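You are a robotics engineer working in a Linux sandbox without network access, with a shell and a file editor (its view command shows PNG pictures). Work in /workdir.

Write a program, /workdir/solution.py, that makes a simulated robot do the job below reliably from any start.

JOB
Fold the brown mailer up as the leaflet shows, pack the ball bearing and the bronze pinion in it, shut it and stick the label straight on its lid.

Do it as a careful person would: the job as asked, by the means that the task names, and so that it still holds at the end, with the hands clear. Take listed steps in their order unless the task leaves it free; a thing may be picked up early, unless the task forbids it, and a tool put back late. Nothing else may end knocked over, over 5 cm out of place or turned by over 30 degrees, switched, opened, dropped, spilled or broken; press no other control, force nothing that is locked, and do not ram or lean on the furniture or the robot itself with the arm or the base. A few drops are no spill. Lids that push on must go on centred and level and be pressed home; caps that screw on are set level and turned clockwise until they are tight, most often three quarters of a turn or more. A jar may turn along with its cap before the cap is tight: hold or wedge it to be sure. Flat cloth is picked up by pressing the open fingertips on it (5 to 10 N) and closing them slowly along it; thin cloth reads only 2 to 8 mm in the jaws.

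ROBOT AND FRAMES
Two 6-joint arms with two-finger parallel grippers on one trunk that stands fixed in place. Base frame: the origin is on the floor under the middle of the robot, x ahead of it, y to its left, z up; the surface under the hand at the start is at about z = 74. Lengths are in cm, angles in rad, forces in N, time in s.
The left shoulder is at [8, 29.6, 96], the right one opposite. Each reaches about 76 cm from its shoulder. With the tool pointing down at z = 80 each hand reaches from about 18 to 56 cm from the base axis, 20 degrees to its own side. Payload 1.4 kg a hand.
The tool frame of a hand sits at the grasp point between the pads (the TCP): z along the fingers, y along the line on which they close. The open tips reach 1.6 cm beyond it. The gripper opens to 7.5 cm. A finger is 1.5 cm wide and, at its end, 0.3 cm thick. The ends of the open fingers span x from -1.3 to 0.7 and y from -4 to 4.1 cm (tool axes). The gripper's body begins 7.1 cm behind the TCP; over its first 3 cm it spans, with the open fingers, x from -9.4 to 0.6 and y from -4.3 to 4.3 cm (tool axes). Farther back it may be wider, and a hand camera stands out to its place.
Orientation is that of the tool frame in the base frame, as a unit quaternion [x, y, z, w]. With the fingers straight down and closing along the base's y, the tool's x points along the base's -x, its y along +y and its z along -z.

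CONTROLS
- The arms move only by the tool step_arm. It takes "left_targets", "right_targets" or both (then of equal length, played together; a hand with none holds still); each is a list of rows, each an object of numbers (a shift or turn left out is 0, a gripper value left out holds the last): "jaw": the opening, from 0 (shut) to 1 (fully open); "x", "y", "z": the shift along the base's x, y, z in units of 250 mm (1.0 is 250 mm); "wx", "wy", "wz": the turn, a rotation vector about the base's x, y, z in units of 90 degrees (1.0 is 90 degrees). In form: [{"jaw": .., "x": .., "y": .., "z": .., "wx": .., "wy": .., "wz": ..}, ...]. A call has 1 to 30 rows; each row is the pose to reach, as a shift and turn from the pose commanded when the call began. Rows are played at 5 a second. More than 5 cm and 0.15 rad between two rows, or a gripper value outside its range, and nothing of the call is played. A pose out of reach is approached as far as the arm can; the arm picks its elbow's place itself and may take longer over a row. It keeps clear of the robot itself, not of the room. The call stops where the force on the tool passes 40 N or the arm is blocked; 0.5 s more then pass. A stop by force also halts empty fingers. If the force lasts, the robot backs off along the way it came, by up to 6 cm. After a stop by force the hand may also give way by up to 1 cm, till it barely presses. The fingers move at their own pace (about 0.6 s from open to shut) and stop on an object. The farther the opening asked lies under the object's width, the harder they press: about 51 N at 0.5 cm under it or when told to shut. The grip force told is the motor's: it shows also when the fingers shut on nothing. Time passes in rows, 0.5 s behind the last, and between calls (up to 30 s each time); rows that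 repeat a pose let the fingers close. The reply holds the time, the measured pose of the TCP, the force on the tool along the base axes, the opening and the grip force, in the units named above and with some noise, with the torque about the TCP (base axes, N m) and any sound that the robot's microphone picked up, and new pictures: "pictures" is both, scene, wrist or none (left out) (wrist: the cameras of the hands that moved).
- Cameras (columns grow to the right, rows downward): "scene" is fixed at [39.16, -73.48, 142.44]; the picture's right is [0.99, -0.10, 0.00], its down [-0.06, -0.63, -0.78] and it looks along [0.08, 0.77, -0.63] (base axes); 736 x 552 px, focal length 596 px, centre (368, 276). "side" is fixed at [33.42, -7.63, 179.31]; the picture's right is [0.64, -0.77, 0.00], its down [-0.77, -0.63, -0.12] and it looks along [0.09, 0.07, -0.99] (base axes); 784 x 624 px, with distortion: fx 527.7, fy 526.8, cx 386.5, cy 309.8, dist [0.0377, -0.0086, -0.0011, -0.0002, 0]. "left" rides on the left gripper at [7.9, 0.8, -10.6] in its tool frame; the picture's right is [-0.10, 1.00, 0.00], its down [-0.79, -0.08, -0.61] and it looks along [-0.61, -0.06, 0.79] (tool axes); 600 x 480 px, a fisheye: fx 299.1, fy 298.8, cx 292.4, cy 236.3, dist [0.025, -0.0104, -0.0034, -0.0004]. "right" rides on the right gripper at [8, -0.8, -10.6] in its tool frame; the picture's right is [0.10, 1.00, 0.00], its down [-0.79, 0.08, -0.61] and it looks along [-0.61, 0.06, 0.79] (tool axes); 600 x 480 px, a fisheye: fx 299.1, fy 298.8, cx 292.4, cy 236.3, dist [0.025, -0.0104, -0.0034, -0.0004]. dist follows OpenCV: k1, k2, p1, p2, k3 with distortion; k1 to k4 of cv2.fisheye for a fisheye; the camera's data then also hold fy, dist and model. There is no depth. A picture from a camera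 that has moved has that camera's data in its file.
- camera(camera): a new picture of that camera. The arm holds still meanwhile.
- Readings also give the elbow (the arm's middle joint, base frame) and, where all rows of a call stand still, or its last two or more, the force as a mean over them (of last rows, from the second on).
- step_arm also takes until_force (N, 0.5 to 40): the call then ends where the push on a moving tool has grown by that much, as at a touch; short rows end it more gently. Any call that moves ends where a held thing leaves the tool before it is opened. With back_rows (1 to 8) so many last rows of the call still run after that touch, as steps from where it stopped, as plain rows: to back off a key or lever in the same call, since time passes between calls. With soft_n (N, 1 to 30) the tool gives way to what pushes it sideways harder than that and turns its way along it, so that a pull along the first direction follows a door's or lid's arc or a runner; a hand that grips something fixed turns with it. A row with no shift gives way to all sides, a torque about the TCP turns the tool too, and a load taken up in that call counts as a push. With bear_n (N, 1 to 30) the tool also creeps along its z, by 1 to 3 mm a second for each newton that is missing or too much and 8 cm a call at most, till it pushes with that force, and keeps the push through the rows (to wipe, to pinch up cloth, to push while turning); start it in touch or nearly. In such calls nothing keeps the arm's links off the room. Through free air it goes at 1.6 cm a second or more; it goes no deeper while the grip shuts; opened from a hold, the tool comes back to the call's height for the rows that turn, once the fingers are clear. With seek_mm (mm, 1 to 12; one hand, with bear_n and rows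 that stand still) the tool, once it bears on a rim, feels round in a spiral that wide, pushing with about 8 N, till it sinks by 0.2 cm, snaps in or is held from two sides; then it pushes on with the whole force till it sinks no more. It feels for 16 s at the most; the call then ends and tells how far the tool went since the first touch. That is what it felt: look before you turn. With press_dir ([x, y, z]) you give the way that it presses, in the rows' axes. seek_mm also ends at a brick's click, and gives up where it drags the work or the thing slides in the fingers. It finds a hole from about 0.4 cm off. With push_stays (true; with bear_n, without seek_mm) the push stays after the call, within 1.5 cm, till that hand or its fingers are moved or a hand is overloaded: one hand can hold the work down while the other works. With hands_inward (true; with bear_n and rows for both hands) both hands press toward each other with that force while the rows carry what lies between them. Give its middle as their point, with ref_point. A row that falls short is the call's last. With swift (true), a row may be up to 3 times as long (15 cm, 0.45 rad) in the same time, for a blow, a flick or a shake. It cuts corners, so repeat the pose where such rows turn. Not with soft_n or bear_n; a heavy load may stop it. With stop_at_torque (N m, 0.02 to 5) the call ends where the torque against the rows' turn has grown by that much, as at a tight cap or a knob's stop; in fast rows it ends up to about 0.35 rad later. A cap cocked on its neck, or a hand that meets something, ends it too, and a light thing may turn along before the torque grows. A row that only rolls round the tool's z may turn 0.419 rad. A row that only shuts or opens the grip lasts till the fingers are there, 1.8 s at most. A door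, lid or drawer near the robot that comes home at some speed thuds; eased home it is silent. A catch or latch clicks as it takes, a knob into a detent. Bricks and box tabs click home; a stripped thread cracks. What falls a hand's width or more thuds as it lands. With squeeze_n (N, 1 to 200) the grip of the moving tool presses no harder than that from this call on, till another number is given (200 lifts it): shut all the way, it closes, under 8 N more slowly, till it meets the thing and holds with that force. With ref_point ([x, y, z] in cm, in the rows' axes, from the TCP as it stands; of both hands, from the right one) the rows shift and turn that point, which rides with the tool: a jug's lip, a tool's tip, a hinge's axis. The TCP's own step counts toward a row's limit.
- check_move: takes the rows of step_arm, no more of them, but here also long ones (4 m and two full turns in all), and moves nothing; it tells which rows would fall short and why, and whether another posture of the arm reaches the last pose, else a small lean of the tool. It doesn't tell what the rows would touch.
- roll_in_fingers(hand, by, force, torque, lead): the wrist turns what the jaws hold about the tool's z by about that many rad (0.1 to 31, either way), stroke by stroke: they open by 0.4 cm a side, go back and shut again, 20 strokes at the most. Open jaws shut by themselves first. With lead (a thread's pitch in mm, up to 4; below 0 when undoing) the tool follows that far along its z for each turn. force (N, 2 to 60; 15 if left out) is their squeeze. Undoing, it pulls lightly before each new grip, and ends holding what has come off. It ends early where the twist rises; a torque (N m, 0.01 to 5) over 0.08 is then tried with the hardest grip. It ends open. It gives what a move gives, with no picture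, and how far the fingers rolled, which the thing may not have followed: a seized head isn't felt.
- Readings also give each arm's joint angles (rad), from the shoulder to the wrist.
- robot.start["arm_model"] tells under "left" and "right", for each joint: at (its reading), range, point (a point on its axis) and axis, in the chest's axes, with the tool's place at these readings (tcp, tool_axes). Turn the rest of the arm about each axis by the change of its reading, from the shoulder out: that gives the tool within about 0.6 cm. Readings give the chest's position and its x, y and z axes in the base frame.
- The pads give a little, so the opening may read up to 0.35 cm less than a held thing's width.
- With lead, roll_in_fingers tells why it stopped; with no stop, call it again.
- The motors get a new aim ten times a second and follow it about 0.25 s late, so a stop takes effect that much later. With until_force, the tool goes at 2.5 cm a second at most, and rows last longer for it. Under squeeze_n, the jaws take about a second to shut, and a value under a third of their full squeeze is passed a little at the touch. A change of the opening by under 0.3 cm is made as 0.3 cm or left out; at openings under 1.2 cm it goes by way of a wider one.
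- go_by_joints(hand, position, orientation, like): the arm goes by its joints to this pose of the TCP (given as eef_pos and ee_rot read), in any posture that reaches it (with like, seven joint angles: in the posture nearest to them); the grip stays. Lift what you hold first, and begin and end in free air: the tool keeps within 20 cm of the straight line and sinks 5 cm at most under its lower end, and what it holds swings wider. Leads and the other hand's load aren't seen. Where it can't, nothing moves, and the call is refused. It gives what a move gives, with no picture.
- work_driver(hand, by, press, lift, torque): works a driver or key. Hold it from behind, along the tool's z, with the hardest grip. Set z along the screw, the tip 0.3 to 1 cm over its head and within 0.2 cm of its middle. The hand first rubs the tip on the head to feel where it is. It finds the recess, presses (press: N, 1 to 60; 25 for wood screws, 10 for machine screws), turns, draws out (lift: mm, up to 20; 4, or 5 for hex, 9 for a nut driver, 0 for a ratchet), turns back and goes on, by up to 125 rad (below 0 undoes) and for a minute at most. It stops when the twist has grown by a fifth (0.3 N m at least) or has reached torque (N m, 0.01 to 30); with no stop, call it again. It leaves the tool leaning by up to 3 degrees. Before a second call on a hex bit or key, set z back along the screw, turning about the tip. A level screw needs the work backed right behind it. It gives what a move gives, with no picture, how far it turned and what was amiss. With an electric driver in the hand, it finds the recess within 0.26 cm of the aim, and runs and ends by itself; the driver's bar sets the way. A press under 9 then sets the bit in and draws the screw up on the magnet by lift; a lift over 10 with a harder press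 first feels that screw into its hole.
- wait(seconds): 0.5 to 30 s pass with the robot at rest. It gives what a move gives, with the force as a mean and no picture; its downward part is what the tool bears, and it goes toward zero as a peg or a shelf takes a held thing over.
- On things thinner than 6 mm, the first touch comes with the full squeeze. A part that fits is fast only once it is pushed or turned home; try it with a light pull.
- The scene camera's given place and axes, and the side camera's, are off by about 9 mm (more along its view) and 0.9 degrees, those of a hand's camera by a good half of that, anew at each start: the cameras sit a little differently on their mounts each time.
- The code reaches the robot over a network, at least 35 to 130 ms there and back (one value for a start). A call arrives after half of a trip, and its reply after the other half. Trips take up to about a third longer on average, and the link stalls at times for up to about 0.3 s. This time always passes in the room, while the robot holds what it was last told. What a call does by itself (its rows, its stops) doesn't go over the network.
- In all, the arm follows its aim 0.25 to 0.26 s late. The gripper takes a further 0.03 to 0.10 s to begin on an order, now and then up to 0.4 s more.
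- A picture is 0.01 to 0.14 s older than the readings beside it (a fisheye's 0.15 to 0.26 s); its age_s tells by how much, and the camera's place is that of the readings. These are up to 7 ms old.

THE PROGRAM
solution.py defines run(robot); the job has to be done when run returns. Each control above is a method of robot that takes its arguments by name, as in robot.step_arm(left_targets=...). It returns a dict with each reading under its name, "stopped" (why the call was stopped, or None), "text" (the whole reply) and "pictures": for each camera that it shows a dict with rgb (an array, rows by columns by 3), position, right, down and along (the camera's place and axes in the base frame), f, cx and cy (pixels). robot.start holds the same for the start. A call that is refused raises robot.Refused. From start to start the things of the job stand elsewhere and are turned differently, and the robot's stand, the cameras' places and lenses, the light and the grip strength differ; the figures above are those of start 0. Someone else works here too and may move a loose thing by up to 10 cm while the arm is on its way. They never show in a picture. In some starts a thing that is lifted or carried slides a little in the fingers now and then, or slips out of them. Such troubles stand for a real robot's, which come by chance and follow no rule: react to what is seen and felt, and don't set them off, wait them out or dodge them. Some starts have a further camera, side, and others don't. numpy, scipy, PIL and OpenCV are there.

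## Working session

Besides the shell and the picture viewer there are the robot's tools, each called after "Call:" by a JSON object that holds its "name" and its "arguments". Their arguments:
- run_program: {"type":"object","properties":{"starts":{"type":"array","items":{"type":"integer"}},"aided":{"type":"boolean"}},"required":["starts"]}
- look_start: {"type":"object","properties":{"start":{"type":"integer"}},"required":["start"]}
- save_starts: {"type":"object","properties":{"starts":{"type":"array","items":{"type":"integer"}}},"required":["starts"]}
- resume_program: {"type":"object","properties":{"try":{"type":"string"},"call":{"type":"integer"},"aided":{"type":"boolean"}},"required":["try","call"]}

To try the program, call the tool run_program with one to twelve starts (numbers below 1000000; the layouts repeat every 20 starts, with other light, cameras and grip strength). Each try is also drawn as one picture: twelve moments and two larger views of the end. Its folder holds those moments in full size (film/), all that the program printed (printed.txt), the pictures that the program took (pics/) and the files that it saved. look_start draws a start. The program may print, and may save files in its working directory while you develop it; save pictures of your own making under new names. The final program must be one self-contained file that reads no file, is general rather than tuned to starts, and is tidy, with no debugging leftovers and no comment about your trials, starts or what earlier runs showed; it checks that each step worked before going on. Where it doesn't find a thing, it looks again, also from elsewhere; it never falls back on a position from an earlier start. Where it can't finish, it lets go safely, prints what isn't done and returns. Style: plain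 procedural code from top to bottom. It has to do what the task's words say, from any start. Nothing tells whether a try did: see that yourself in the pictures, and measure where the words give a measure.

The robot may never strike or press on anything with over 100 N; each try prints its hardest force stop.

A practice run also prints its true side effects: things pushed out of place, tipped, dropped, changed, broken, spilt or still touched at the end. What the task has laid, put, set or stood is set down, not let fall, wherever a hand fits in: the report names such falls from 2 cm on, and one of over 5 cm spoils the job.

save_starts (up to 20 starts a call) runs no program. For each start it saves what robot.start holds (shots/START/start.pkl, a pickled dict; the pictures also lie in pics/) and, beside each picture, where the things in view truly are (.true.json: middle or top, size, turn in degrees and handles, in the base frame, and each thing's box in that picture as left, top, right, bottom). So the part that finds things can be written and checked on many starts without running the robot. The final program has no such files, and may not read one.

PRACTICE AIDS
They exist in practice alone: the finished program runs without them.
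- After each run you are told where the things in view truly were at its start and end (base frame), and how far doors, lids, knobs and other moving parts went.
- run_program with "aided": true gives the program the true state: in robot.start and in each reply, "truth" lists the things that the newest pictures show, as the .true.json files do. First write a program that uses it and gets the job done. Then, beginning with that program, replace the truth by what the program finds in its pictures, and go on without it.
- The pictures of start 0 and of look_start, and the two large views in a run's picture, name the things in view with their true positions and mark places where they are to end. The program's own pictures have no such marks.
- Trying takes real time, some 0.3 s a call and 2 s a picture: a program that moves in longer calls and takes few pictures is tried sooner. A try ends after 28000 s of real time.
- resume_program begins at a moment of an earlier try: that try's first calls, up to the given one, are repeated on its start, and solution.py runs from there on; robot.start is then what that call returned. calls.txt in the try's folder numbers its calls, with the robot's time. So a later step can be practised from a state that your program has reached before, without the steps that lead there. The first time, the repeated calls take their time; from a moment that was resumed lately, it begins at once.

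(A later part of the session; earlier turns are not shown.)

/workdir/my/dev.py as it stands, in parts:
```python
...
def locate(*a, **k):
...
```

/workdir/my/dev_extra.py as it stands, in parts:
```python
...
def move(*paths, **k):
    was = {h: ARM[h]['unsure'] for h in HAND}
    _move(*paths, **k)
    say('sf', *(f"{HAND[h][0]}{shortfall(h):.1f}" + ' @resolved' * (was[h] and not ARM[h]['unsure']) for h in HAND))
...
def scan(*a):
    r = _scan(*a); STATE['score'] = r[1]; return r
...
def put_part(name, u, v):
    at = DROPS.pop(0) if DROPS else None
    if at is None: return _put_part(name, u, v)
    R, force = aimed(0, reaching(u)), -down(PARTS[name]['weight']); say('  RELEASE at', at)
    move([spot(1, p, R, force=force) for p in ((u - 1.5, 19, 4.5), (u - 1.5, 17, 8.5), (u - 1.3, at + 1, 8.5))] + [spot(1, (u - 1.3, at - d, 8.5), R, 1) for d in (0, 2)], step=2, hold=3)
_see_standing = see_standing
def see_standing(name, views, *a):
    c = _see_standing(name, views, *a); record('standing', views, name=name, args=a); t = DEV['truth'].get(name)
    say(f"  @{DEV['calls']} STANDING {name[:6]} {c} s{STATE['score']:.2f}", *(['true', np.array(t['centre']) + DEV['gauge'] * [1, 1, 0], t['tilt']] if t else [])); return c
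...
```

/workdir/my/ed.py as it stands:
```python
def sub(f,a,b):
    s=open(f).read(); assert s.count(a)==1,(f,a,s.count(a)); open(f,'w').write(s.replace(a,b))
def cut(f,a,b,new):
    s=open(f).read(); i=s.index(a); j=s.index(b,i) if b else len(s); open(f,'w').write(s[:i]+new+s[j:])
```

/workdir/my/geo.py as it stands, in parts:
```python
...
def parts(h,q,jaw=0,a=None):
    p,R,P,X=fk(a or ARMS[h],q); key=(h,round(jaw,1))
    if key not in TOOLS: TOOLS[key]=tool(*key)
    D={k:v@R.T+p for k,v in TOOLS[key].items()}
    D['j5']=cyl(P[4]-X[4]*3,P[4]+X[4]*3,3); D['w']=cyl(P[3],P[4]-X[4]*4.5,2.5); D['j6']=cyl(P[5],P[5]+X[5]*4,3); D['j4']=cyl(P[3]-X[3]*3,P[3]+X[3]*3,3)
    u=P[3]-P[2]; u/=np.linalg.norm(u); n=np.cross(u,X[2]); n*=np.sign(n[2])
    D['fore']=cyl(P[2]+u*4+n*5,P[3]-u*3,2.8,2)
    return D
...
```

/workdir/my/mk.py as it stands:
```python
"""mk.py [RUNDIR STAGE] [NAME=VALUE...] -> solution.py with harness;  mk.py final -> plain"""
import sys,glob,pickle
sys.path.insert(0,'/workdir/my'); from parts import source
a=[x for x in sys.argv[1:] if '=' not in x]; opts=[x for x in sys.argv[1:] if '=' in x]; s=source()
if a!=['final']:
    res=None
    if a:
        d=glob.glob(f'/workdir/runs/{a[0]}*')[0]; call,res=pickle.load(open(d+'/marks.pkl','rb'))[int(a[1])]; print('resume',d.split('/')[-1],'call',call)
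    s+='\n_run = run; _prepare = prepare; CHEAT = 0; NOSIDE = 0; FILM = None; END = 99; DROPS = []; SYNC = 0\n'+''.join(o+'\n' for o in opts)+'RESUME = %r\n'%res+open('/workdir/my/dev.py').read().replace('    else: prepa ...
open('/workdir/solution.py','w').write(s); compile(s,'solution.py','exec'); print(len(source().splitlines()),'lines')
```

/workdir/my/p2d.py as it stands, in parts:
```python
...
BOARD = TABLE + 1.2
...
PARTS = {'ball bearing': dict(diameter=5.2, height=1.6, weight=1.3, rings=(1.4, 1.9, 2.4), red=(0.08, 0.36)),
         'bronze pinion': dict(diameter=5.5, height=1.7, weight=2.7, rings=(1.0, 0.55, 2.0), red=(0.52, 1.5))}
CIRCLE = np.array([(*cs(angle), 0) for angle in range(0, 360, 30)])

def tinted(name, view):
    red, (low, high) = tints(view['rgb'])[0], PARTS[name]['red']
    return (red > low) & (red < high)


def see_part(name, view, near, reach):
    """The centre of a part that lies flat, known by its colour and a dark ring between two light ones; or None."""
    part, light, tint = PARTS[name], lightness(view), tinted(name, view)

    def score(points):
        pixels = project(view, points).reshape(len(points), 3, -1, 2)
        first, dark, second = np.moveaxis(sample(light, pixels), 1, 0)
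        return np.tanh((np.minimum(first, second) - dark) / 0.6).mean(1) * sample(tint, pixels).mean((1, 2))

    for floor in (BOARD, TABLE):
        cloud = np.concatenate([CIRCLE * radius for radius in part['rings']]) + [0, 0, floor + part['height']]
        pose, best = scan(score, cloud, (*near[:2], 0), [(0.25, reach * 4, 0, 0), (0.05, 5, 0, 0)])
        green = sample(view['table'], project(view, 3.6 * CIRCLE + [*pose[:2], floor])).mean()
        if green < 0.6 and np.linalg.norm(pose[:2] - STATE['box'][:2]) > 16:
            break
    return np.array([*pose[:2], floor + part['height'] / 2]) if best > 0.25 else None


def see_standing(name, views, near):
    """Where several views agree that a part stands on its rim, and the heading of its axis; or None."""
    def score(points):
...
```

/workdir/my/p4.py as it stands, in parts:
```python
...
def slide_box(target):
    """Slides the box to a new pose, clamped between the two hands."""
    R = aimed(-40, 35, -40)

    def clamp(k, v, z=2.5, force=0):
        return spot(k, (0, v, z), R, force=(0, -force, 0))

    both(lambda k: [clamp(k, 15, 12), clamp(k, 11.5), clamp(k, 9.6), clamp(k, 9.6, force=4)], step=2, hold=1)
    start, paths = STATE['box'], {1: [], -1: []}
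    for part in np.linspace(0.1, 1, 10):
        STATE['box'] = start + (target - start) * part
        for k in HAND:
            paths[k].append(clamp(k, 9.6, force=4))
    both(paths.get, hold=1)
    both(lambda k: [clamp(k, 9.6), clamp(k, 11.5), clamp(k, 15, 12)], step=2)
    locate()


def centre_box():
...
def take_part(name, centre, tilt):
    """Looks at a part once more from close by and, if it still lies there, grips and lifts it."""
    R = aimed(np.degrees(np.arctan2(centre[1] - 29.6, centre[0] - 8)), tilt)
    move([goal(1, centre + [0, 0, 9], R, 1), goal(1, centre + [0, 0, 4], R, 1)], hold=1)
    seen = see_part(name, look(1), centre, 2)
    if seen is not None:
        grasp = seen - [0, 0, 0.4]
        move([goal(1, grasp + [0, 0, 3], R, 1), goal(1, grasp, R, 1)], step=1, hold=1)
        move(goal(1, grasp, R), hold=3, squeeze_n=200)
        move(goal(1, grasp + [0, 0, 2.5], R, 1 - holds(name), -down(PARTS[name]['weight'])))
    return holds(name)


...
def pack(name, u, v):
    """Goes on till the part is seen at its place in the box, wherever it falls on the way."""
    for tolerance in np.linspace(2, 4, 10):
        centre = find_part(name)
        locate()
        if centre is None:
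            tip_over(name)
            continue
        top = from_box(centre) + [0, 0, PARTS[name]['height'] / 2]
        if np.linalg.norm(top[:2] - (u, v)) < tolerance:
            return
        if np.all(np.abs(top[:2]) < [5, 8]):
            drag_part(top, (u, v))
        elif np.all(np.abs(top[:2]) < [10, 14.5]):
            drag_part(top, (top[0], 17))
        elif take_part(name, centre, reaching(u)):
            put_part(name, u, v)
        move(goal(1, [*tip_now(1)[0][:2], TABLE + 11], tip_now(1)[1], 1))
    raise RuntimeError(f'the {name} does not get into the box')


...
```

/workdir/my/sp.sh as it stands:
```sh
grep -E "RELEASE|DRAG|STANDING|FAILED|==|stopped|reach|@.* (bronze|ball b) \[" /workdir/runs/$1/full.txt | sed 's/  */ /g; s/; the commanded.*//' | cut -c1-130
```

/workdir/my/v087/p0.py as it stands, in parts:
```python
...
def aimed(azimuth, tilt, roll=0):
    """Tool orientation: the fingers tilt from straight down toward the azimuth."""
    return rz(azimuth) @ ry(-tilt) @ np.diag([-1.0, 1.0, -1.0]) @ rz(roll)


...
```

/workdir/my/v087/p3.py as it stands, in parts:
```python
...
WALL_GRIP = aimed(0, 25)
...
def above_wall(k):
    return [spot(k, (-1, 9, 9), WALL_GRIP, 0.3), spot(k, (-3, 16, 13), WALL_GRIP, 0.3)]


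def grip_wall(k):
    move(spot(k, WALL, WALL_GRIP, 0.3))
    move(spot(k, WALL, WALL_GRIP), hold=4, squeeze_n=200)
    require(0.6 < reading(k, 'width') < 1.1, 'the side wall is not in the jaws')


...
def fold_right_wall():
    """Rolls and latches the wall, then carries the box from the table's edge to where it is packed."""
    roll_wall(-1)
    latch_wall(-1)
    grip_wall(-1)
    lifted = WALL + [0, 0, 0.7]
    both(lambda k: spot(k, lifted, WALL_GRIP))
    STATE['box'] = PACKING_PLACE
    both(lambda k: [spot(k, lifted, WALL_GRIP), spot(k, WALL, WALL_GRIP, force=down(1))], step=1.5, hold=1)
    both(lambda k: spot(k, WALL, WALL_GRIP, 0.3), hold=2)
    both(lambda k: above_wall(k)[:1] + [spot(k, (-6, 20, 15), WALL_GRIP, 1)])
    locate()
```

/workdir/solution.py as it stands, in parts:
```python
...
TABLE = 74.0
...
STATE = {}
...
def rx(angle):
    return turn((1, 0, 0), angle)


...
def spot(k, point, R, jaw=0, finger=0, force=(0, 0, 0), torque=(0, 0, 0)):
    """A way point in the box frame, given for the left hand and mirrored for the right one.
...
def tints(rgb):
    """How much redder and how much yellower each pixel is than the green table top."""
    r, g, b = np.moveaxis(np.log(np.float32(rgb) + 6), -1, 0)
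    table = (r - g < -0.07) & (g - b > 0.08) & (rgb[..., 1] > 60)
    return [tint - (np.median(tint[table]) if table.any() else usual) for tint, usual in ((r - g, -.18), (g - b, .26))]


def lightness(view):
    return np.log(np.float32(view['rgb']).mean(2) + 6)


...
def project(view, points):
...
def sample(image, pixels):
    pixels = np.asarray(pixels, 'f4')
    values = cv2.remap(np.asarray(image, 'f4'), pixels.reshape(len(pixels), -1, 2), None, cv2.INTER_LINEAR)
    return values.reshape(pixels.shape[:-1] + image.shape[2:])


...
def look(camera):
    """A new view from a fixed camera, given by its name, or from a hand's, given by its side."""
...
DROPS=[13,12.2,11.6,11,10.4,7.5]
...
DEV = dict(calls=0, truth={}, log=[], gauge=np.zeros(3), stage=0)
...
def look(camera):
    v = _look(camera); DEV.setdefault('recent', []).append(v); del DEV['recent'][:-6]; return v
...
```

```bash
cd /workdir/my; python3 - <<'E'
from ed import *
cut('p2d.py','def tinted(','def see_standing','''def tinted(name, view):
    """The pixels that have a part's colour, which pales where the part glares."""
    red, (low, high) = tints(view['rgb'])[0], PARTS[name]['red']
    return (red > low * np.where(view['rgb'][..., 0] > 245, 0.6, 1)) & (red < high)


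def see_part(name, view, near, reach):
    """The centre of a part that lies flat, known by its colour and a dark ring between two light ones; or None."""
    part, light, tint, pose = PARTS[name], lightness(view), tinted(name, view), (*near[:2], 0)

    def score(points):
        pixels = project(view, points).reshape(len(points), 3, -1, 2)
        first, dark, second = np.moveaxis(sample(light, pixels), 1, 0)
        return np.tanh((np.minimum(first, second) - dark) / 0.6).mean(1) * sample(tint, pixels[:, ::2]).mean((1, 2))

    for floor, count in ((BOARD, reach * 4), (TABLE, 16)):
        cloud = np.concatenate([CIRCLE * radius for radius in part['rings']]) + [0, 0, floor + part['height']]
        pose, best = scan(score, cloud, pose, [(0.25, count, 0, 0), (0.05, 5, 0, 0)])
        green = sample(view['table'], project(view, 3.6 * CIRCLE + [*pose[:2], floor])).mean()
        if green < 0.6 and np.linalg.norm(pose[:2] - STATE['box'][:2]) > 16:
            break
    return np.array([*pose[:2], floor + part['height'] / 2]) if best > 0.37 else None


''')
sub('p4.py',"seen = see_part(name, look(1), centre, 2)","seen = see_part(name, look(1), centre, 4)")
sub('p4.py',"np.linspace(2, 4, 10)","np.linspace(2, 4, 8)")
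# harness: negative value = stand it on its rim by a tilted release
sub('dev_extra.py',"""    move([spot(1, p, R, force=force) for p in ((u - 1.5, 19, 4.5), (u - 1.5, 17, 8.5), (u - 1.3, at + 1""","""    if isinstance(at, tuple):
        v, lean, z = at; S = rx(-lean) @ R
        move([spot(1, (u - 1.5, 19, 6), R, force=force), spot(1, (-2, 18, 7), S, force=force), spot(1, (-2, v, 7), S, force=force), spot(1, (-2, v, z), S, force=force)], hold=1)
        move(spot(1, (-2, v, z), S, .85), hold=2); move([spot(1, (-2, v, z) - 4 * S[:, 2], S, .85), spot(1, (-5, 22, 12), S, .85)]); return
    move([spot(1, p, R, force=force) for p in ((u - 1.5, 19, 4.5), (u - 1.5, 17, 8.5), (u - 1.3, at + 1""")
E
python3 mk.py 088_ 10 END=12 'DROPS=[11,10.4,10,9.6,9.2,8.8,8,7,6,5]'; python3 - <<'E'
s=open('/workdir/solution.py').read()
s=s.replace("np.linspace(2, 4, 8)","np.linspace(2, 2.1, 20)").replace("    at = DROPS.pop(0) if DROPS else None\n","    D = DEV.setdefault(name, list(DROPS)); at = D.pop(0) if D else None\n")
open('/workdir/solution.py','w').write(s)
E
```

```text
resume 088_start33306 call 303
1485 lines
```

Call:
{"name": "resume_program", "arguments": {"try": "088_start33306", "call": 303, "aided": true}}

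```text
start 33306: the program ran to its end; ended at 1358 s after 1051 calls; force stops 0; side effects: rp bearing was dropped, not set down; ball bearing was let fall 7 cm into its place; picture: runs/093_start33306/film.png
truly, at the start (base frame, cm): brown mailer middle [45.4, 4.3, 74.1], turned -113.0 degrees; ball bearing middle [46.0, 34.4, 76.0], turned -86.0 degrees; brown mailer inside top [45.8, 4.2, 74.3], turned -113.0 degrees; bronze pinion middle [55.9, 35.1, 76.0], turned -86.0 degrees; label middle [48.5, -27.5, 81.5], turned -68.0 degrees; brown mailer right front ear middle [32.7, -2.9, 74.1], turned to -0.0 degrees (shut 90.0, open 0.0); brown mailer left front ear middle [41.9, 18.5, 74.1], turned to -0.0 degrees (shut 90.0, open 0.0); brown mailer right wall top middle [39.2, -10.2, 74.1], turned to 0.0 degrees (shut 90.0, open 0.0); brown mailer right inner wall middle [37.9, -13.2, 74.1], turned to 0.0 degrees (shut 90.0, open 0.0); brown mailer right outer wall middle [40.5, -7.1, 74.1], turned to -0.0 degrees (shut 90.0, open 0.0); parts board middle [50.9, 34.7, 74.6], turned -86.0 degrees; brown mailer front wall middle [37.2, 7.9, 74.1], turned to 0.0 degrees (shut 90.0, open 0.0); brown mailer left inner wall middle [53.0, 21.9, 74.1], turned to 0.0 degrees (shut 90.0, open 0.0); brown mailer left wall top middle [51.7, 18.8, 74.1], turned to 0.0 degrees (shut 90.0, open 0.0); brown mailer left outer wall middle [50.3, 15.7, 74.1], turned to -0.0 degrees (shut 90.0, open 0.0); brown mailer right back ear middle [48.9, -9.8, 74.1], turned to 0.0 degrees (shut 90.0, open 0.0)
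truly, at the end (base frame, cm): brown mailer middle [43.3, -10.1, 74.1], turned -87.0 degrees; ball bearing middle [46.2, -6.5, 75.1], turned -163.0 degrees; brown mailer inside top [43.7, -10.1, 74.3], turned -87.0 degrees; bronze pinion middle [41.4, -12.9, 75.1], turned 155.0 degrees; label middle [48.5, -27.5, 81.5], turned -68.0 degrees; brown mailer lid middle [49.2, -9.8, 86.0], turned to 0.3 degrees (shut 90.0, open 0.0); brown mailer tuck flap middle [49.2, -9.8, 94.4], turned to 0.0 degrees (shut 90.0, open 0.0); brown mailer front wall middle [37.3, -10.5, 77.2], turned to 89.4 degrees (shut 90.0, open 0.0); brown mailer left wall top middle [42.7, -1.1, 80.2], turned to 90.7 degrees (shut 90.0, open 0.0); brown mailer right wall top middle [43.8, -19.1, 80.3], turned to 89.7 degrees (shut 90.0, open 0.0); brown mailer left lid wing middle [48.6, 0.6, 86.1], turned to 0.0 degrees (shut 90.0, open 0.0); brown mailer right lid wing middle [49.8, -20.2, 86.1], turned to 0.1 degrees (shut 90.0, open 0.0); brown mailer left inner wall middle [42.8, -1.5, 77.2], turned to 88.7 degrees (shut 90.0, open 0.0); brown mailer right inner wall middle [43.8, -18.8, 77.3], turned to 89.6 degrees (shut 90.0, open 0.0); brown mailer left outer wall middle [42.7, -0.8, 77.2], turned to 89.5 degrees (shut 90.0, open 0.0); brown mailer back wall middle [49.2, -9.8, 77.2], turned to 89.7 degrees (shut 90.0, open 0.0)
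truly, parts that move: brown mailer right front ear turns from 90 (shut) to 0 (open) degrees: -0 at the start, -78.1 to 162.7 on the way, 89.5 at the end; brown mailer left front ear turns from 90 (shut) to 0 (open) degrees: -0 at the start, -78.1 to 162.4 on the way, 89.5 at the end; brown mailer right wall top turns from 90 (shut) to 0 (open) degrees: 0 at the start, -0.2 to 99.4 on the way, 89.7 at the end; brown mailer right inner wall turns from 90 (shut) to 0 (open) degrees: 0 at the start, 0 to 106.7 on the way, 89.6 at the end; brown mailer right outer wall turns from 90 (shut) to 0 (open) degrees: -0 at the start, -0.2 to 90.4 on the way, 89.5 at the end; brown mailer front wall turns from 90 (shut) to 0 (open) degrees: 0 at the start, -0.1 to 161.2 on the way, 89.4 at the end; brown mailer left inner wall turns from 90 (shut) to 0 (open) degrees: 0 at the start, 0 to 108.2 on the way, 88.7 at the end; brown mailer left wall top turns from 90 (shut) to 0 (open) degrees: 0 at the start, 0 to 98.7 on the way, 90.7 at the end
Could not pack the bronze pinion: the bronze pinion does not get into the box.
```

```bash
cd /workdir/my; sh sp.sh '093_*'
```

```text
== 10 pack the ball bearing @ 303
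 @307 ball b [46. 34. 76.] s0.95 true [45.9 34.1 76. ] 0
 @313 ball b [45.8 33.8 76. ] s0.91 true [45.9 34.1 76. ] 0
 RELEASE at 11
 @322 ball b [32.2 20.3 74.8] s0.97 true [46.2 34.2 78.9] 1
 @328 ball b [31.7 20.3 74.8] s0.90 true [46.2 34.2 78.9] 1
329 l F[0 2 1] w7.49 g0 left hand out of reach, approached as far as the arm can: row 1 (row 1: the arm would meet the robot's bod
330 l F[1 1 2] w7.49 g0 left hand out of reach, approached as far as the arm can: row 1 (row 1: the arm would meet the robot's bod
331 l F[0 0 1] w7.49 g0 left hand out of reach, approached as far as the arm can: row 1 (row 1: the arm would meet the robot's bod
332 l F[1 0 2] w7.49 g0 left hand out of reach, approached as far as the arm can: row 1 (row 1: the arm would meet the robot's bod
333 l F[0 1 2] w7.49 g0 left hand out of reach, approached as far as the arm can: row 1 (row 1: the arm would meet the robot's bod
334 l F[-1 0 1] w7.49 g0 left hand out of reach, approached as far as the arm can: row 1 (row 1: the arm would meet the robot's bo
335 l F[0 0 2] w3.78 g0 left hand out of reach, approached as far as the arm can: row 1 (row 1: the arm would meet the robot's bod
336 l F[2 0 0] w0.0 g41 left hand out of reach, approached as far as the arm can: row 1 (row 1: the arm would meet the robot's bod
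337 l F[0 1 1] w0.0 g41 left hand out of reach, approached as far as the arm can: row 1 (row 1: the arm would meet the robot's bod
338 l F[0 0 1] w0.0 g41 left hand out of reach, approached as far as the arm can: row 1 (row 1: the arm would meet the robot's bod
339 l F[1 0 1] w0.0 g41 left hand out of reach, approached as far as the arm can: row 1 (row 1: the arm would meet the robot's bod
 @345 ball b [32.2 20.3 74.8] s0.97 true [46.2 34.2 78.9] 1
 @351 ball b [31.6 20.3 74.8] s0.91 true [46.2 34.2 78.9] 1
352 l F[1 1 2] w7.49 g0 left hand out of reach, approached as far as the arm can: row 1 (row 1: the arm would meet the robot's bod
353 l F[0 0 1] w7.49 g0 left hand out of reach, approached as far as the arm can: row 1 (row 1: the arm would meet the robot's bod
354 l F[0 1 2] w7.49 g0 left hand out of reach, approached as far as the arm can: row 1 (row 1: the arm would meet the robot's bod
355 l F[0 0 2] w7.49 g0 left hand out of reach, approached as far as the arm can: row 1 (row 1: the arm would meet the robot's bod
356 l F[0 0 1] w7.49 g0 left hand out of reach, approached as far as the arm can: row 1 (row 1: the arm would meet the robot's bod
357 l F[-1 1 1] w7.49 g0 left hand out of reach, approached as far as the arm can: row 1 (row 1: the arm would meet the robot's bo
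358 l F[1 1 0] w3.71 g0 left hand out of reach, approached as far as the arm can: row 1 (row 1: the arm would meet the robot's bod
359 l F[1 0 1] w0.0 g41 left hand out of reach, approached as far as the arm can: row 1 (row 1: the arm would meet the robot's bod
360 l F[0 0 1] w0.0 g41 left hand out of reach, approached as far as the arm can: row 1 (row 1: the arm would meet the robot's bod
361 l F[0 0 0] w0.0 g41 left hand out of reach, approached as far as the arm can: row 1 (row 1: the arm would meet the robot's bod
362 l F[1 0 1] w0.0 g41 left hand out of reach, approached as far as the arm can: row 1 (row 1: the arm would meet the robot's bod
 @368 ball b [32.2 20.3 74.8] s0.71 true [46.2 34.2 78.9] 1
 @374 ball b [31.7 20.4 74.8] s0.88 true [46.2 34.2 78.9] 1
375 l F[0 0 2] w7.49 g0 left hand out of reach, approached as far as the arm can: row 2 (row 2: the arm would meet the robot's bod
376 l F[0 1 1] w7.49 g0 left hand out of reach, approached as far as the arm can: row 1 (row 1: the arm would meet the robot's bod
377 l F[0 1 2] w7.49 g0 left hand out of reach, approached as far as the arm can: row 1 (row 1: the arm would meet the robot's bod
378 l F[0 1 1] w7.49 g0 left hand out of reach, approached as far as the arm can: row 1 (row 1: the arm would meet the robot's bod
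379 l F[0 1 2] w7.49 g0 left hand out of reach, approached as far as the arm can: row 1 (row 1: the arm would meet the robot's bod
380 l F[1 1 0] w3.71 g0 left hand out of reach, approached as far as the arm can: row 1 (row 1: the arm would meet the robot's bod
381 l F[1 0 1] w0.0 g41 left hand out of reach, approached as far as the arm can: row 1 (row 1: the arm would meet the robot's bod
382 l F[0 1 1] w0.0 g41 left hand out of reach, approached as far as the arm can: row 1 (row 1: the arm would meet the robot's bod
383 l F[0 1 1] w0.0 g40 left hand out of reach, approached as far as the arm can: row 1 (row 1: the arm would meet the robot's bod
384 l F[2 0 1] w0.0 g41 left hand out of reach, approached as far as the arm can: row 1 (row 1: the arm would meet the robot's bod
 @390 ball b [32.1 20.3 74.8] s0.97 true [46.2 34.2 78.9] 1
395 l F[1 2 2] w7.49 g0 left hand out of reach, approached as far as the arm can: row 10 (row 10: the arm would meet the robot's b
 @397 ball b [32. 20.3 74.8] s0.91 true [46.2 34.2 78.9] 1
398 l F[0 0 1] w7.49 g0 left hand out of reach, approached as far as the arm can: row 3 (row 3: the arm would meet the robot's bod
 RELEASE at 10.4
 @405 ball b [44.3 12. 74.8] s0.68 true [44.4 11.9 74.8] 180
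 DRAG [ 2.8 12.7 1.6] [ 2.8 17. ]
 @419 ball b [43.8 17.4 74.8] s0.95 true [43.7 17.3 74.8] 180
 @425 ball b [43.5 17.5 74.8] s0.96 true [43.7 17.3 74.8] 180
 RELEASE at 10
 @436 ball b [42.5 16.5 74.8] s0.95 true [42.5 16.3 74.8] 0
 @442 ball b [42.4 16.4 74.8] s0.95 true [42.5 16.3 74.8] 0
 RELEASE at 9.6
 @471 STANDING ball b [42.7 6.6 87. ] s0.73 true [42.4 6.9 76.6] 90
 DRAG [ 1.3 10.3 5.2] [ 1.3 13.3 5.2]
 @480 ball b [42. 8.5 74.8] s0.90 true [42. 8.2 74.8] 180
 DRAG [ 0.4 12.3 1.6] [ 0.4 17. ]
 @494 ball b [41. 14.5 74.8] s0.95 true [40.9 14.3 74.8] 180
 @500 ball b [40.7 14.6 74.8] s0.94 true [40.9 14.3 74.8] 180
 RELEASE at 9.2
 @507 ball b [42.8 11.1 74.8] s0.90 true [42.7 11.2 74.8] 0
 @513 ball b [42.4 11.3 74.8] s0.94 true [42.7 11.2 74.8] 0
 RELEASE at 8.8
 @522 ball b [42.7 16.7 74.8] s0.94 true [42.8 16.4 74.8] 180
 @528 ball b [42.5 16.6 74.8] s0.95 true [42.8 16.4 74.8] 180
 RELEASE at 8
 @539 ball b [42.8 14.1 74.8] s0.95 true [42.7 13.9 74.8] 0
 @545 ball b [42.6 14.2 74.8] s0.95 true [42.7 13.9 74.8] 0
 RELEASE at 7
 @552 ball b [44.5 -5.2 74.8] s0.91 true [44.7 -4.8 75.1] 180
== 11 pack the bronze pinion @ 556
 @560 bronze [56. 34.6 76. ] s0.94 true [55.8 34.8 76. ] 0
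 @566 bronze [56. 34.4 76. ] s0.88 true [55.8 34.8 76. ] 0
 RELEASE at 11
570 l F[-1 0 0] w0.0 g41 stopped: stopped in row 1 (left hand): the held thing left the tool
 @576 bronze [55.1 34.5 76. ] s0.95 true [55.1 34.7 76. ] 0
 @582 bronze [55.1 34.5 76. ] s0.89 true [55.1 34.7 76. ] 0
 RELEASE at 10.4
 @589 bronze [39.4 10.2 74.8] s0.81 true [55. 34.9 78.1] 1
 @595 bronze [39.3 10.4 74.8] s0.92 true [55. 34.9 78.1] 1
 RELEASE at 10
601 l F[-4 6 -2] w7.49 g0 left hand out of reach, approached as far as the arm can: row 4 (row 4: the arm would meet the other arm
602 l F[-4 5 -1] w7.49 g0 left hand out of reach, approached as far as the arm can: row 1 (row 1: the arm would meet the other arm
 @603 bronze [38.7 4.3 74.8] s0.73 true [38.8 4.3 74.8] 180
 DRAG [-2.5 12.1 1.7] [-2.5 17. ]
612 l F[-5 8 -1] w7.45 g0 left hand out of reach, approached as far as the arm can: row 6 (row 6: the arm would meet the other arm
613 l F[-3 5 -1] w7.45 g0 left hand out of reach, approached as far as the arm can: row 1 (row 1: the arm would meet the other arm
 @614 bronze [37.7 10.2 74.8] s0.79 true [37.6 10.2 74.8] 180
 @620 bronze [37.4 10.2 74.8] s0.91 true [37.6 10.2 74.8] 180
 RELEASE at 9.6
626 l F[-2 5 -1] w7.49 g0 left hand out of reach, approached as far as the arm can: row 4 (row 4: the arm would meet the other arm
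627 l F[-3 7 -3] w7.49 g0 left hand out of reach, approached as far as the arm can: row 1 (row 1: the arm would meet the other arm
 @628 bronze [39.5 9.9 74.8] s0.84 true [39.5 10. 74.8] 0
 @634 bronze [39.4 10.1 74.8] s0.91 true [39.5 10. 74.8] 0
 RELEASE at 9.2
640 l F[-4 6 -2] w7.49 g0 left hand out of reach, approached as far as the arm can: row 4 (row 4: the arm would meet the other arm
641 l F[-2 4 -2] w7.49 g0 left hand out of reach, approached as far as the arm can: row 1 (row 1: the arm would meet the other arm
 @646 bronze [38.3 11.7 74.8] s0.71 true [38.3 11.4 74.8] 180
 @652 bronze [38.2 11.6 74.8] s0.94 true [38.3 11.4 74.8] 180
 RELEASE at 8.8
658 l F[-3 5 0] w7.49 g0 left hand out of reach, approached as far as the arm can: row 3 (row 3: the arm would meet the other arm;
659 l F[-3 4 0] w7.49 g0 left hand out of reach, approached as far as the arm can: row 1 (row 1: the arm would meet the other arm;
660 l F[-2 4 -1] w7.49 g0 left hand out of reach, approached as far as the arm can: row 1 (row 1: the arm would meet the other arm
 @665 bronze [37.3 10.2 74.8] s0.88 true [37.4 10. 74.8] 0
 @671 bronze [37.3 10.1 74.8] s0.93 true [37.4 10. 74.8] 0
 RELEASE at 8
675 l F[-2 3 0] w7.45 g0 left hand out of reach, approached as far as the arm can: row 16 (row 16: the arm would meet the other ar
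676 l F[-2 2 -1] w7.45 g0 left hand out of reach, approached as far as the arm can: row 1 (row 1: the arm would meet the other arm
677 l F[-2 3 0] w7.45 g0 left hand out of reach, approached as far as the arm can: row 1 (row 1: the arm would meet the other arm;
678 l F[-2 3 0] w7.45 g0 left hand out of reach, approached as far as the arm can: row 1 (row 1: the arm would meet the other arm;
680 l F[-3 6 -1] w7.45 g0 left hand out of reach, approached as far as the arm can: row 2 (row 2: the arm would meet the other arm
681 l F[-4 5 -2] w7.45 g0 left hand out of reach, approached as far as the arm can: row 1 (row 1: the arm would meet the other arm
682 l F[-3 5 -1] w7.45 g0 left hand out of reach, approached as far as the arm can: row 1 (row 1: the arm would meet the other arm
 @687 bronze [37.6 9. 74.8] s0.93 true [37.6 8.6 74.8] 180
 @693 bronze [37.4 8.7 74.8] s0.92 true [37.6 8.6 74.8] 180
 RELEASE at 7
697 l F[-2 3 -1] w7.49 g0 left hand out of reach, approached as far as the arm can: row 16 (row 16: the arm would meet the other a
698 l F[-2 3 0] w7.49 g0 left hand out of reach, approached as far as the arm can: row 1 (row 1: the arm would meet the other arm;
699 l F[-2 2 0] w7.49 g0 left hand out of reach, approached as far as the arm can: row 1 (row 1: the arm would meet the other arm;
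700 l F[-3 2 0] w7.49 g0 left hand out of reach, approached as far as the arm can: row 1 (row 1: the arm would meet the other arm;
701 l F[-2 3 0] w7.49 g0 left hand out of reach, approached as far as the arm can: row 1 (row 1: the arm would meet the other arm;
703 l F[-4 4 -1] w7.49 g0 left hand out of reach, approached as far as the arm can: row 2 (row 2: the arm would meet the other arm
704 l F[-3 3 -1] w7.49 g0 left hand out of reach, approached as far as the arm can: row 1 (row 1: the arm would meet the other arm
705 l F[-3 4 -1] w7.49 g0 left hand out of reach, approached as far as the arm can: row 1 (row 1: the arm would meet the other arm
706 l F[-3 4 0] w7.49 g0 left hand out of reach, approached as far as the arm can: row 1 (row 1: the arm would meet the other arm;
 @711 bronze [38.2 12.2 74.8] s0.93 true [38.2 11.8 74.8] 0
 @717 bronze [38.1 11.9 74.8] s0.95 true [38.2 11.8 74.8] 0
 RELEASE at 6
721 l F[-2 3 -2] w5.46 g53 left hand out of reach, approached as far as the arm can: row 15 (row 15: the arm would meet the other 
722 l F[-1 1 0] w7.45 g0 left hand out of reach, approached as far as the arm can: row 1 (row 1: the arm would meet the other arm;
723 l F[-1 1 0] w7.45 g0 left hand out of reach, approached as far as the arm can: row 1 (row 1: the arm would meet the other arm;
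724 l F[0 2 1] w7.45 g0 left hand out of reach, approached as far as the arm can: row 1 (row 1: the arm would meet the other arm; 
725 l F[-2 2 1] w7.45 g0 left hand out of reach, approached as far as the arm can: row 1 (row 1: the arm would meet the other arm;
726 l F[-1 2 0] w7.45 g0 left hand out of reach, approached as far as the arm can: row 1 (row 1: the arm would meet the other arm;
728 l F[-3 5 -1] w7.45 g0 left hand out of reach, approached as far as the arm can: row 3 (row 3: the arm would meet the other arm
729 l F[-3 4 0] w7.45 g0 left hand out of reach, approached as far as the arm can: row 1 (row 1: the arm would meet the other arm;
730 l F[-2 5 0] w7.45 g0 left hand out of reach, approached as far as the arm can: row 1 (row 1: the arm would meet the other arm;
 @731 bronze [41.3 -5.4 74.8] s0.71 true [41. -5.6 75.9] 162
 DRAG [-1.4 5. 1.7] [-1.6 -2.3]
736 l F[1 0 1] w3.74 g0 left hand out of reach, approached as far as the arm can: row 1 (row 1: the arm would meet the other arm; 
737 l F[ 4 -4 0] w0.0 g40 left hand out of reach, approached as far as the arm can: row 2 (row 2: the arm would meet the other arm
738 l F[ 2 -3 0] w0.0 g41 left hand out of reach, approached as far as the arm can: row 1 (row 1: the arm would meet the other arm
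739 l F[ 2 -3 1] w0.0 g41 left hand out of reach, approached as far as the arm can: row 1 (row 1: the arm would meet the other arm
740 l F[ 2 -3 0] w0.0 g41 left hand out of reach, approached as far as the arm can: row 1 (row 1: the arm would meet the other arm
741 l F[ 2 -2 0] w0.0 g41 left hand out of reach, approached as far as the arm can: row 1 (row 1: the arm would meet the other arm
742 l F[ 3 -2 0] w0.0 g41 left hand out of reach, approached as far as the arm can: row 1 (row 1: the arm would meet the other arm
743 l F[ 2 -2 0] w0.0 g40 left hand out of reach, approached as far as the arm can: row 1 (row 1: the arm would meet the other arm
744 l F[ 2 -3 0] w0.0 g41 left hand out of reach, approached as far as the arm can: row 1 (row 1: the arm would meet the other arm
745 l F[ 3 -2 0] w0.0 g40 left hand out of reach, approached as far as the arm can: row 1 (row 1: the arm would meet the other arm
746 l F[ 2 -2 0] w0.0 g41 left hand out of reach, approached as far as the arm can: row 1 (row 1: the arm would meet the other arm
747 l F[ 3 -4 1] w0.0 g41 left hand out of reach, approached as far as the arm can: row 1 (row 1: the arm would meet the other arm
748 l F[ 3 -2 0] w0.0 g41 left hand out of reach, approached as far as the arm can: row 1 (row 1: the arm would meet the other arm
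749 l F[ 2 -3 0] w0.0 g41 left hand out of reach, approached as far as the arm can: row 1 (row 1: the arm would meet the other arm
750 l F[ 4 -3 0] w0.0 g41 left hand out of reach, approached as far as the arm can: row 1 (row 1: the arm would meet the other arm
751 l F[ 3 -4 0] w0.0 g40 left hand out of reach, approached as far as the arm can: row 1 (row 1: the arm would meet the other arm
752 l F[ 2 -3 1] w0.0 g40 left hand out of reach, approached as far as the arm can: row 1 (row 1: the arm would meet the other arm
753 l F[ 2 -2 1] w0.0 g41 left hand out of reach, approached as far as the arm can: row 1 (row 1: the arm would meet the other arm
754 l F[ 2 -3 1] w0.0 g41 left hand out of reach, approached as far as the arm can: row 1 (row 1: the arm would meet the other arm
< truncated lines 161-588 >
...d as far as the arm can: row 2 (row 2: the arm would meet the other ar
1215 l F[ 4 -4 0] w0.0 g38 left hand out of reach, approached as far as the arm can: row 1 (row 1: the arm would meet the other ar
1216 l F[ 3 -2 0] w0.0 g39 left hand out of reach, approached as far as the arm can: row 1 (row 1: the arm would meet the other ar
1217 l F[ 2 -2 -1] w0.0 g38 left hand out of reach, approached as far as the arm can: row 1 (row 1: the arm would meet the other a
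1218 l F[ 1 -2 0] w0.0 g38 left hand out of reach, approached as far as the arm can: row 1 (row 1: the arm would meet the other ar
1219 l F[ 2 -3 0] w0.0 g39 left hand out of reach, approached as far as the arm can: row 1 (row 1: the arm would meet the other ar
1220 l F[ 2 -3 0] w0.0 g39 left hand out of reach, approached as far as the arm can: row 1 (row 1: the arm would meet the other ar
1221 l F[ 2 -3 0] w0.0 g39 left hand out of reach, approached as far as the arm can: row 1 (row 1: the arm would meet the other ar
1222 l F[ 2 -2 0] w0.0 g39 left hand out of reach, approached as far as the arm can: row 1 (row 1: the arm would meet the other ar
1223 l F[ 2 -3 -1] w0.0 g39 left hand out of reach, approached as far as the arm can: row 1 (row 1: the arm would meet the other a
1224 l F[ 2 -2 0] w0.0 g39 left hand out of reach, approached as far as the arm can: row 1 (row 1: the arm would meet the other ar
1225 l F[ 3 -2 0] w0.0 g39 left hand out of reach, approached as far as the arm can: row 1 (row 1: the arm would meet the other ar
1226 l F[ 2 -2 0] w0.0 g39 left hand out of reach, approached as far as the arm can: row 1 (row 1: the arm would meet the other ar
1227 l F[ 2 -2 0] w0.0 g39 left hand out of reach, approached as far as the arm can: row 1 (row 1: the arm would meet the other ar
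1228 l F[ 2 -3 0] w0.0 g38 left hand out of reach, approached as far as the arm can: row 1 (row 1: the arm would meet the other ar
1229 l F[ 2 -3 0] w0.0 g39 left hand out of reach, approached as far as the arm can: row 1 (row 1: the arm would meet the other ar
1230 l F[ 2 -1 0] w0.0 g39 left hand out of reach, approached as far as the arm can: row 1 (row 1: the arm would meet the other ar
1231 l F[ 3 -2 0] w0.0 g39 left hand out of reach, approached as far as the arm can: row 1 (row 1: the arm would meet the other ar
1232 l F[ 3 -3 1] w0.0 g38 left hand out of reach, approached as far as the arm can: row 1 (row 1: the arm would meet the other ar
1233 l F[ 2 -2 0] w0.0 g39 left hand out of reach, approached as far as the arm can: row 1 (row 1: the arm would meet the other ar
1234 l F[ 2 -3 0] w0.0 g38 left hand out of reach, approached as far as the arm can: row 1 (row 1: the arm would meet the other ar
1235 l F[ 2 -3 -1] w0.0 g39 left hand out of reach, approached as far as the arm can: row 1 (row 1: the arm would meet the other a
1236 l F[ 3 -1 0] w0.0 g39 left hand out of reach, approached as far as the arm can: row 1 (row 1: the arm would meet the other ar
1237 l F[ 3 -2 1] w0.0 g38 left hand out of reach, approached as far as the arm can: row 1 (row 1: the arm would meet the other ar
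1238 l F[ 2 -2 0] w0.0 g39 left hand out of reach, approached as far as the arm can: row 1 (row 1: the arm would meet the other ar
1239 l F[ 3 -3 0] w0.0 g38 left hand out of reach, approached as far as the arm can: row 1 (row 1: the arm would meet the other ar
1240 l F[ 2 -3 1] w0.0 g38 left hand out of reach, approached as far as the arm can: row 1 (row 1: the arm would meet the other ar
1241 l F[ 2 -2 0] w0.0 g39 left hand out of reach, approached as far as the arm can: row 1 (row 1: the arm would meet the other ar
1242 l F[ 2 -2 0] w0.0 g38 left hand out of reach, approached as far as the arm can: row 1 (row 1: the arm would meet the other ar
1243 l F[ 2 -2 0] w0.0 g39 left hand out of reach, approached as far as the arm can: row 1 (row 1: the arm would meet the other ar
1244 l F[ 3 -2 0] w0.0 g38 left hand out of reach, approached as far as the arm can: row 1 (row 1: the arm would meet the other ar
1245 l F[ 2 -2 0] w0.0 g38 left hand out of reach, approached as far as the arm can: row 1 (row 1: the arm would meet the other ar
1246 l F[ 2 -2 0] w0.0 g38 left hand out of reach, approached as far as the arm can: row 1 (row 1: the arm would meet the other ar
1247 l F[ 3 -2 1] w0.0 g39 left hand out of reach, approached as far as the arm can: row 1 (row 1: the arm would meet the other ar
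1248 l F[ 3 -2 1] w0.0 g39 left hand out of reach, approached as far as the arm can: row 1 (row 1: the arm would meet the other ar
1249 l F[ 2 -4 0] w0.0 g38 left hand out of reach, approached as far as the arm can: row 1 (row 1: the arm would meet the other ar
1250 l F[ 2 -3 0] w0.0 g39 left hand out of reach, approached as far as the arm can: row 1 (row 1: the arm would meet the other ar
1251 l F[ 2 -3 -1] w0.0 g39 left hand out of reach, approached as far as the arm can: row 1 (row 1: the arm would meet the other a
1252 l F[ 2 -3 0] w0.0 g39 left hand out of reach, approached as far as the arm can: row 1 (row 1: the arm would meet the other ar
1253 l F[ 2 -2 -1] w0.0 g38 left hand out of reach, approached as far as the arm can: row 1 (row 1: the arm would meet the other a
1254 l F[ 2 -3 -1] w0.0 g39 left hand out of reach, approached as far as the arm can: row 1 (row 1: the arm would meet the other a
1255 l F[ 2 -1 -1] w0.0 g39 left hand out of reach, approached as far as the arm can: row 1 (row 1: the arm would meet the other a
1256 l F[ 2 -2 0] w0.0 g39 left hand out of reach, approached as far as the arm can: row 1 (row 1: the arm would meet the other ar
1257 l F[ 3 -3 0] w0.0 g38 left hand out of reach, approached as far as the arm can: row 1 (row 1: the arm would meet the other ar
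1258 l F[ 3 -2 1] w0.0 g38 left hand out of reach, approached as far as the arm can: row 1 (row 1: the arm would meet the other ar
1259 l F[ 2 -3 0] w0.0 g39 left hand out of reach, approached as far as the arm can: row 1 (row 1: the arm would meet the other ar
1260 l F[ 2 -2 0] w0.0 g39 left hand out of reach, approached as far as the arm can: row 1 (row 1: the arm would meet the other ar
1261 l F[ 3 -2 -1] w0.0 g39 left hand out of reach, approached as far as the arm can: row 1 (row 1: the arm would meet the other a
1262 l F[ 3 -2 0] w0.0 g38 left hand out of reach, approached as far as the arm can: row 1 (row 1: the arm would meet the other ar
1264 l F[-3 4 0] w7.49 g0 left hand out of reach, approached as far as the arm can: row 2 (row 2: the arm would meet the other arm
1265 l F[-4 4 -2] w7.49 g0 left hand out of reach, approached as far as the arm can: row 1 (row 1: the arm would meet the other ar
1266 l F[-4 5 -1] w7.49 g0 left hand out of reach, approached as far as the arm can: row 1 (row 1: the arm would meet the other ar
1267 l F[-3 5 -1] w7.49 g0 left hand out of reach, approached as far as the arm can: row 1 (row 1: the arm would meet the other ar
 @1268 bronze [41.5 -5.5 74.8] s0.75 true [41. -5.6 75.9] 162
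 DRAG [-1.3 5. 1.7] [-1.6 -2.3]
1273 l F[ 4 -4 0] w0.0 g39 left hand out of reach, approached as far as the arm can: row 2 (row 2: the arm would meet the other ar
1274 l F[ 3 -3 0] w0.0 g39 left hand out of reach, approached as far as the arm can: row 1 (row 1: the arm would meet the other ar
1275 l F[ 2 -4 0] w0.0 g39 left hand out of reach, approached as far as the arm can: row 1 (row 1: the arm would meet the other ar
1276 l F[ 3 -3 1] w0.0 g39 left hand out of reach, approached as far as the arm can: row 1 (row 1: the arm would meet the other ar
1277 l F[ 3 -2 1] w0.0 g38 left hand out of reach, approached as far as the arm can: row 1 (row 1: the arm would meet the other ar
1278 l F[ 3 -2 0] w0.0 g39 left hand out of reach, approached as far as the arm can: row 1 (row 1: the arm would meet the other ar
1279 l F[ 2 -3 0] w0.0 g39 left hand out of reach, approached as far as the arm can: row 1 (row 1: the arm would meet the other ar
1280 l F[ 3 -3 1] w0.0 g39 left hand out of reach, approached as far as the arm can: row 1 (row 1: the arm would meet the other ar
1281 l F[ 3 -3 0] w0.0 g38 left hand out of reach, approached as far as the arm can: row 1 (row 1: the arm would meet the other ar
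1282 l F[ 3 -3 0] w0.0 g39 left hand out of reach, approached as far as the arm can: row 1 (row 1: the arm would meet the other ar
1283 l F[ 2 -2 0] w0.0 g39 left hand out of reach, approached as far as the arm can: row 1 (row 1: the arm would meet the other ar
1284 l F[ 3 -3 1] w0.0 g39 left hand out of reach, approached as far as the arm can: row 1 (row 1: the arm would meet the other ar
1285 l F[ 2 -3 1] w0.0 g39 left hand out of reach, approached as far as the arm can: row 1 (row 1: the arm would meet the other ar
1286 l F[ 3 -3 1] w0.0 g39 left hand out of reach, approached as far as the arm can: row 1 (row 1: the arm would meet the other ar
1287 l F[ 3 -3 0] w0.0 g39 left hand out of reach, approached as far as the arm can: row 1 (row 1: the arm would meet the other ar
1288 l F[ 3 -3 0] w0.0 g39 left hand out of reach, approached as far as the arm can: row 1 (row 1: the arm would meet the other ar
1289 l F[ 2 -3 0] w0.0 g39 left hand out of reach, approached as far as the arm can: row 1 (row 1: the arm would meet the other ar
1290 l F[ 3 -3 0] w0.0 g39 left hand out of reach, approached as far as the arm can: row 1 (row 1: the arm would meet the other ar
1291 l F[ 2 -3 0] w0.0 g39 left hand out of reach, approached as far as the arm can: row 1 (row 1: the arm would meet the other ar
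1292 l F[ 3 -3 0] w0.0 g39 left hand out of reach, approached as far as the arm can: row 1 (row 1: the arm would meet the other ar
1293 l F[ 2 -3 0] w0.0 g38 left hand out of reach, approached as far as the arm can: row 1 (row 1: the arm would meet the other ar
1294 l F[ 4 -3 0] w0.0 g39 left hand out of reach, approached as far as the arm can: row 1 (row 1: the arm would meet the other ar
1295 l F[ 3 -2 -1] w0.0 g39 left hand out of reach, approached as far as the arm can: row 1 (row 1: the arm would meet the other a
1296 l F[ 2 -2 0] w0.0 g39 left hand out of reach, approached as far as the arm can: row 1 (row 1: the arm would meet the other ar
1297 l F[ 3 -3 -1] w0.0 g39 left hand out of reach, approached as far as the arm can: row 1 (row 1: the arm would meet the other a
1298 l F[ 3 -3 1] w0.0 g39 left hand out of reach, approached as far as the arm can: row 1 (row 1: the arm would meet the other ar
1299 l F[ 2 -3 0] w0.0 g39 left hand out of reach, approached as far as the arm can: row 1 (row 1: the arm would meet the other ar
1300 l F[ 2 -3 0] w0.0 g38 left hand out of reach, approached as far as the arm can: row 1 (row 1: the arm would meet the other ar
1301 l F[ 3 -3 0] w0.0 g39 left hand out of reach, approached as far as the arm can: row 1 (row 1: the arm would meet the other ar
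1302 l F[ 4 -2 1] w0.0 g38 left hand out of reach, approached as far as the arm can: row 1 (row 1: the arm would meet the other ar
1303 l F[ 3 -2 0] w0.0 g39 left hand out of reach, approached as far as the arm can: row 1 (row 1: the arm would meet the other ar
1304 l F[ 3 -2 0] w0.0 g39 left hand out of reach, approached as far as the arm can: row 1 (row 1: the arm would meet the other ar
1305 l F[ 2 -4 0] w0.0 g39 left hand out of reach, approached as far as the arm can: row 1 (row 1: the arm would meet the other ar
1306 l F[ 3 -4 0] w0.0 g39 left hand out of reach, approached as far as the arm can: row 1 (row 1: the arm would meet the other ar
1307 l F[ 3 -3 0] w0.0 g39 left hand out of reach, approached as far as the arm can: row 1 (row 1: the arm would meet the other ar
1308 l F[ 3 -2 0] w0.0 g38 left hand out of reach, approached as far as the arm can: row 1 (row 1: the arm would meet the other ar
1309 l F[ 3 -2 -1] w0.0 g38 left hand out of reach, approached as far as the arm can: row 1 (row 1: the arm would meet the other a
1310 l F[ 3 -2 0] w0.0 g38 left hand out of reach, approached as far as the arm can: row 1 (row 1: the arm would meet the other ar
1311 l F[ 3 -4 0] w0.0 g39 left hand out of reach, approached as far as the arm can: row 1 (row 1: the arm would meet the other ar
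1312 l F[ 2 -2 1] w0.0 g38 left hand out of reach, approached as far as the arm can: row 1 (row 1: the arm would meet the other ar
1313 l F[ 3 -2 1] w0.0 g38 left hand out of reach, approached as far as the arm can: row 1 (row 1: the arm would meet the other ar
1314 l F[ 3 -3 0] w0.0 g39 left hand out of reach, approached as far as the arm can: row 1 (row 1: the arm would meet the other ar
1315 l F[ 3 -3 -1] w0.0 g38 left hand out of reach, approached as far as the arm can: row 1 (row 1: the arm would meet the other a
1316 l F[ 2 -3 -1] w0.0 g38 left hand out of reach, approached as far as the arm can: row 1 (row 1: the arm would meet the other a
1317 l F[ 2 -2 0] w0.0 g39 left hand out of reach, approached as far as the arm can: row 1 (row 1: the arm would meet the other ar
1318 l F[ 3 -2 -1] w0.0 g39 left hand out of reach, approached as far as the arm can: row 1 (row 1: the arm would meet the other a
1319 l F[ 2 -2 0] w0.0 g39 left hand out of reach, approached as far as the arm can: row 1 (row 1: the arm would meet the other ar
1320 l F[ 2 -3 0] w0.0 g39 left hand out of reach, approached as far as the arm can: row 1 (row 1: the arm would meet the other ar
1321 l F[ 2 -2 0] w0.0 g38 left hand out of reach, approached as far as the arm can: row 1 (row 1: the arm would meet the other ar
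 FAILED RuntimeError('the bronze pinion does not get into the box')
1324 l F[ 2 -1 -1] w7.45 g0 left hand out of reach, approached as far as the arm can: row 1 (row 1: the arm would meet the other a
1325 l F[ 1 -1 -1] w7.45 g0 left hand out of reach, approached as far as the arm can: row 1 (row 1: the arm would meet the other a
1326 l F[ 1 1 -2] w7.45 g0 left hand out of reach, approached as far as the arm can: row 1 (row 1: the arm would meet the other ar
1327 l F[ 0 0 -1] w7.45 g0 left hand out of reach, approached as far as the arm can: row 1 (row 1: the arm would meet the other ar
== 11 pack the bronze pinion @ 1334
 @1336 bronze [41.6 -5.6 74.8] s0.54 true [41. -5.6 75.9] 162
 DRAG [-1.2 4.8 1.7] [-1.6 -2.3]
1343 l F[ 0 2 -1] w0.0 g39 left hand out of reach, approached as far as the arm can: row 3 (row 3: the arm would meet the other ar
1344 l F[ 1 1 -1] w0.0 g39 left hand out of reach, approached as far as the arm can: row 1 (row 1: the arm would meet the other ar
1345 l F[1 0 0] w0.0 g39 left hand out of reach, approached as far as the arm can: row 1 (row 1: the arm would meet the other arm;
1346 l F[ 3 -2 -1] w2.5 g0 left hand out of reach, approached as far as the arm can: row 1 (row 1: the arm would meet the other ar
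1347 l F[ 3 -2 0] w4.99 g0 left hand out of reach, approached as far as the arm can: row 1 (row 1: the arm would meet the other ar
1348 l F[ 2 -2 0] w7.49 g0 left hand out of reach, approached as far as the arm can: row 1 (row 1: the arm would meet the other ar
 @1350 bronze [ 41.6 -13.3 74.8] s0.78 true [ 41.3 -13.2 75.1] 180
```

```bash
cd /workdir/my
python3 - <<'E'
from ed import *
sub('p4.py','''        locate()
        if centre is None:''','''        locate()
        move(aside(-1))
        if centre is None:''')
sub('p3.py','''above_wall(k)[:1] + [spot(k, (-6, 20, 15), WALL_GRIP, 1)])''','''above_wall(k)[:1] + [aside(k)])''')
sub('p3.py','''def grip_wall(k):''','''def aside(k):
    return spot(k, (-6, 20, 15), WALL_GRIP, 1)


def grip_wall(k):''')
sub('p4.py','''    R = aimed(np.degrees(np.arctan2(centre[1] - 29.6, centre[0] - 8)), tilt)
''','''    from_shoulder = np.degrees(np.arctan2(centre[1] - 29.6, centre[0] - 8))
    R = aimed(from_shoulder - np.interp(centre[0], [30, 37], [40, 0]), tilt)
''')
E
cat > sp.sh <<'E'
for f in /workdir/runs/$1/full.txt; do grep -E "RELEASE|DRAG|STANDING|FAILED|stopped" $f | sed 's/  */ /g; s/; the commanded.*//' | cut -c1-100 | head -40; echo "reach lines: $(grep -c reach $f)"; tail -1 $f | cut -c1-200; done
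E
python3 mk.py 088_ 10 'DROPS=[11,6.2,9.6,5.5]'
```

```text
resume 088_start33306 call 303
1491 lines
```

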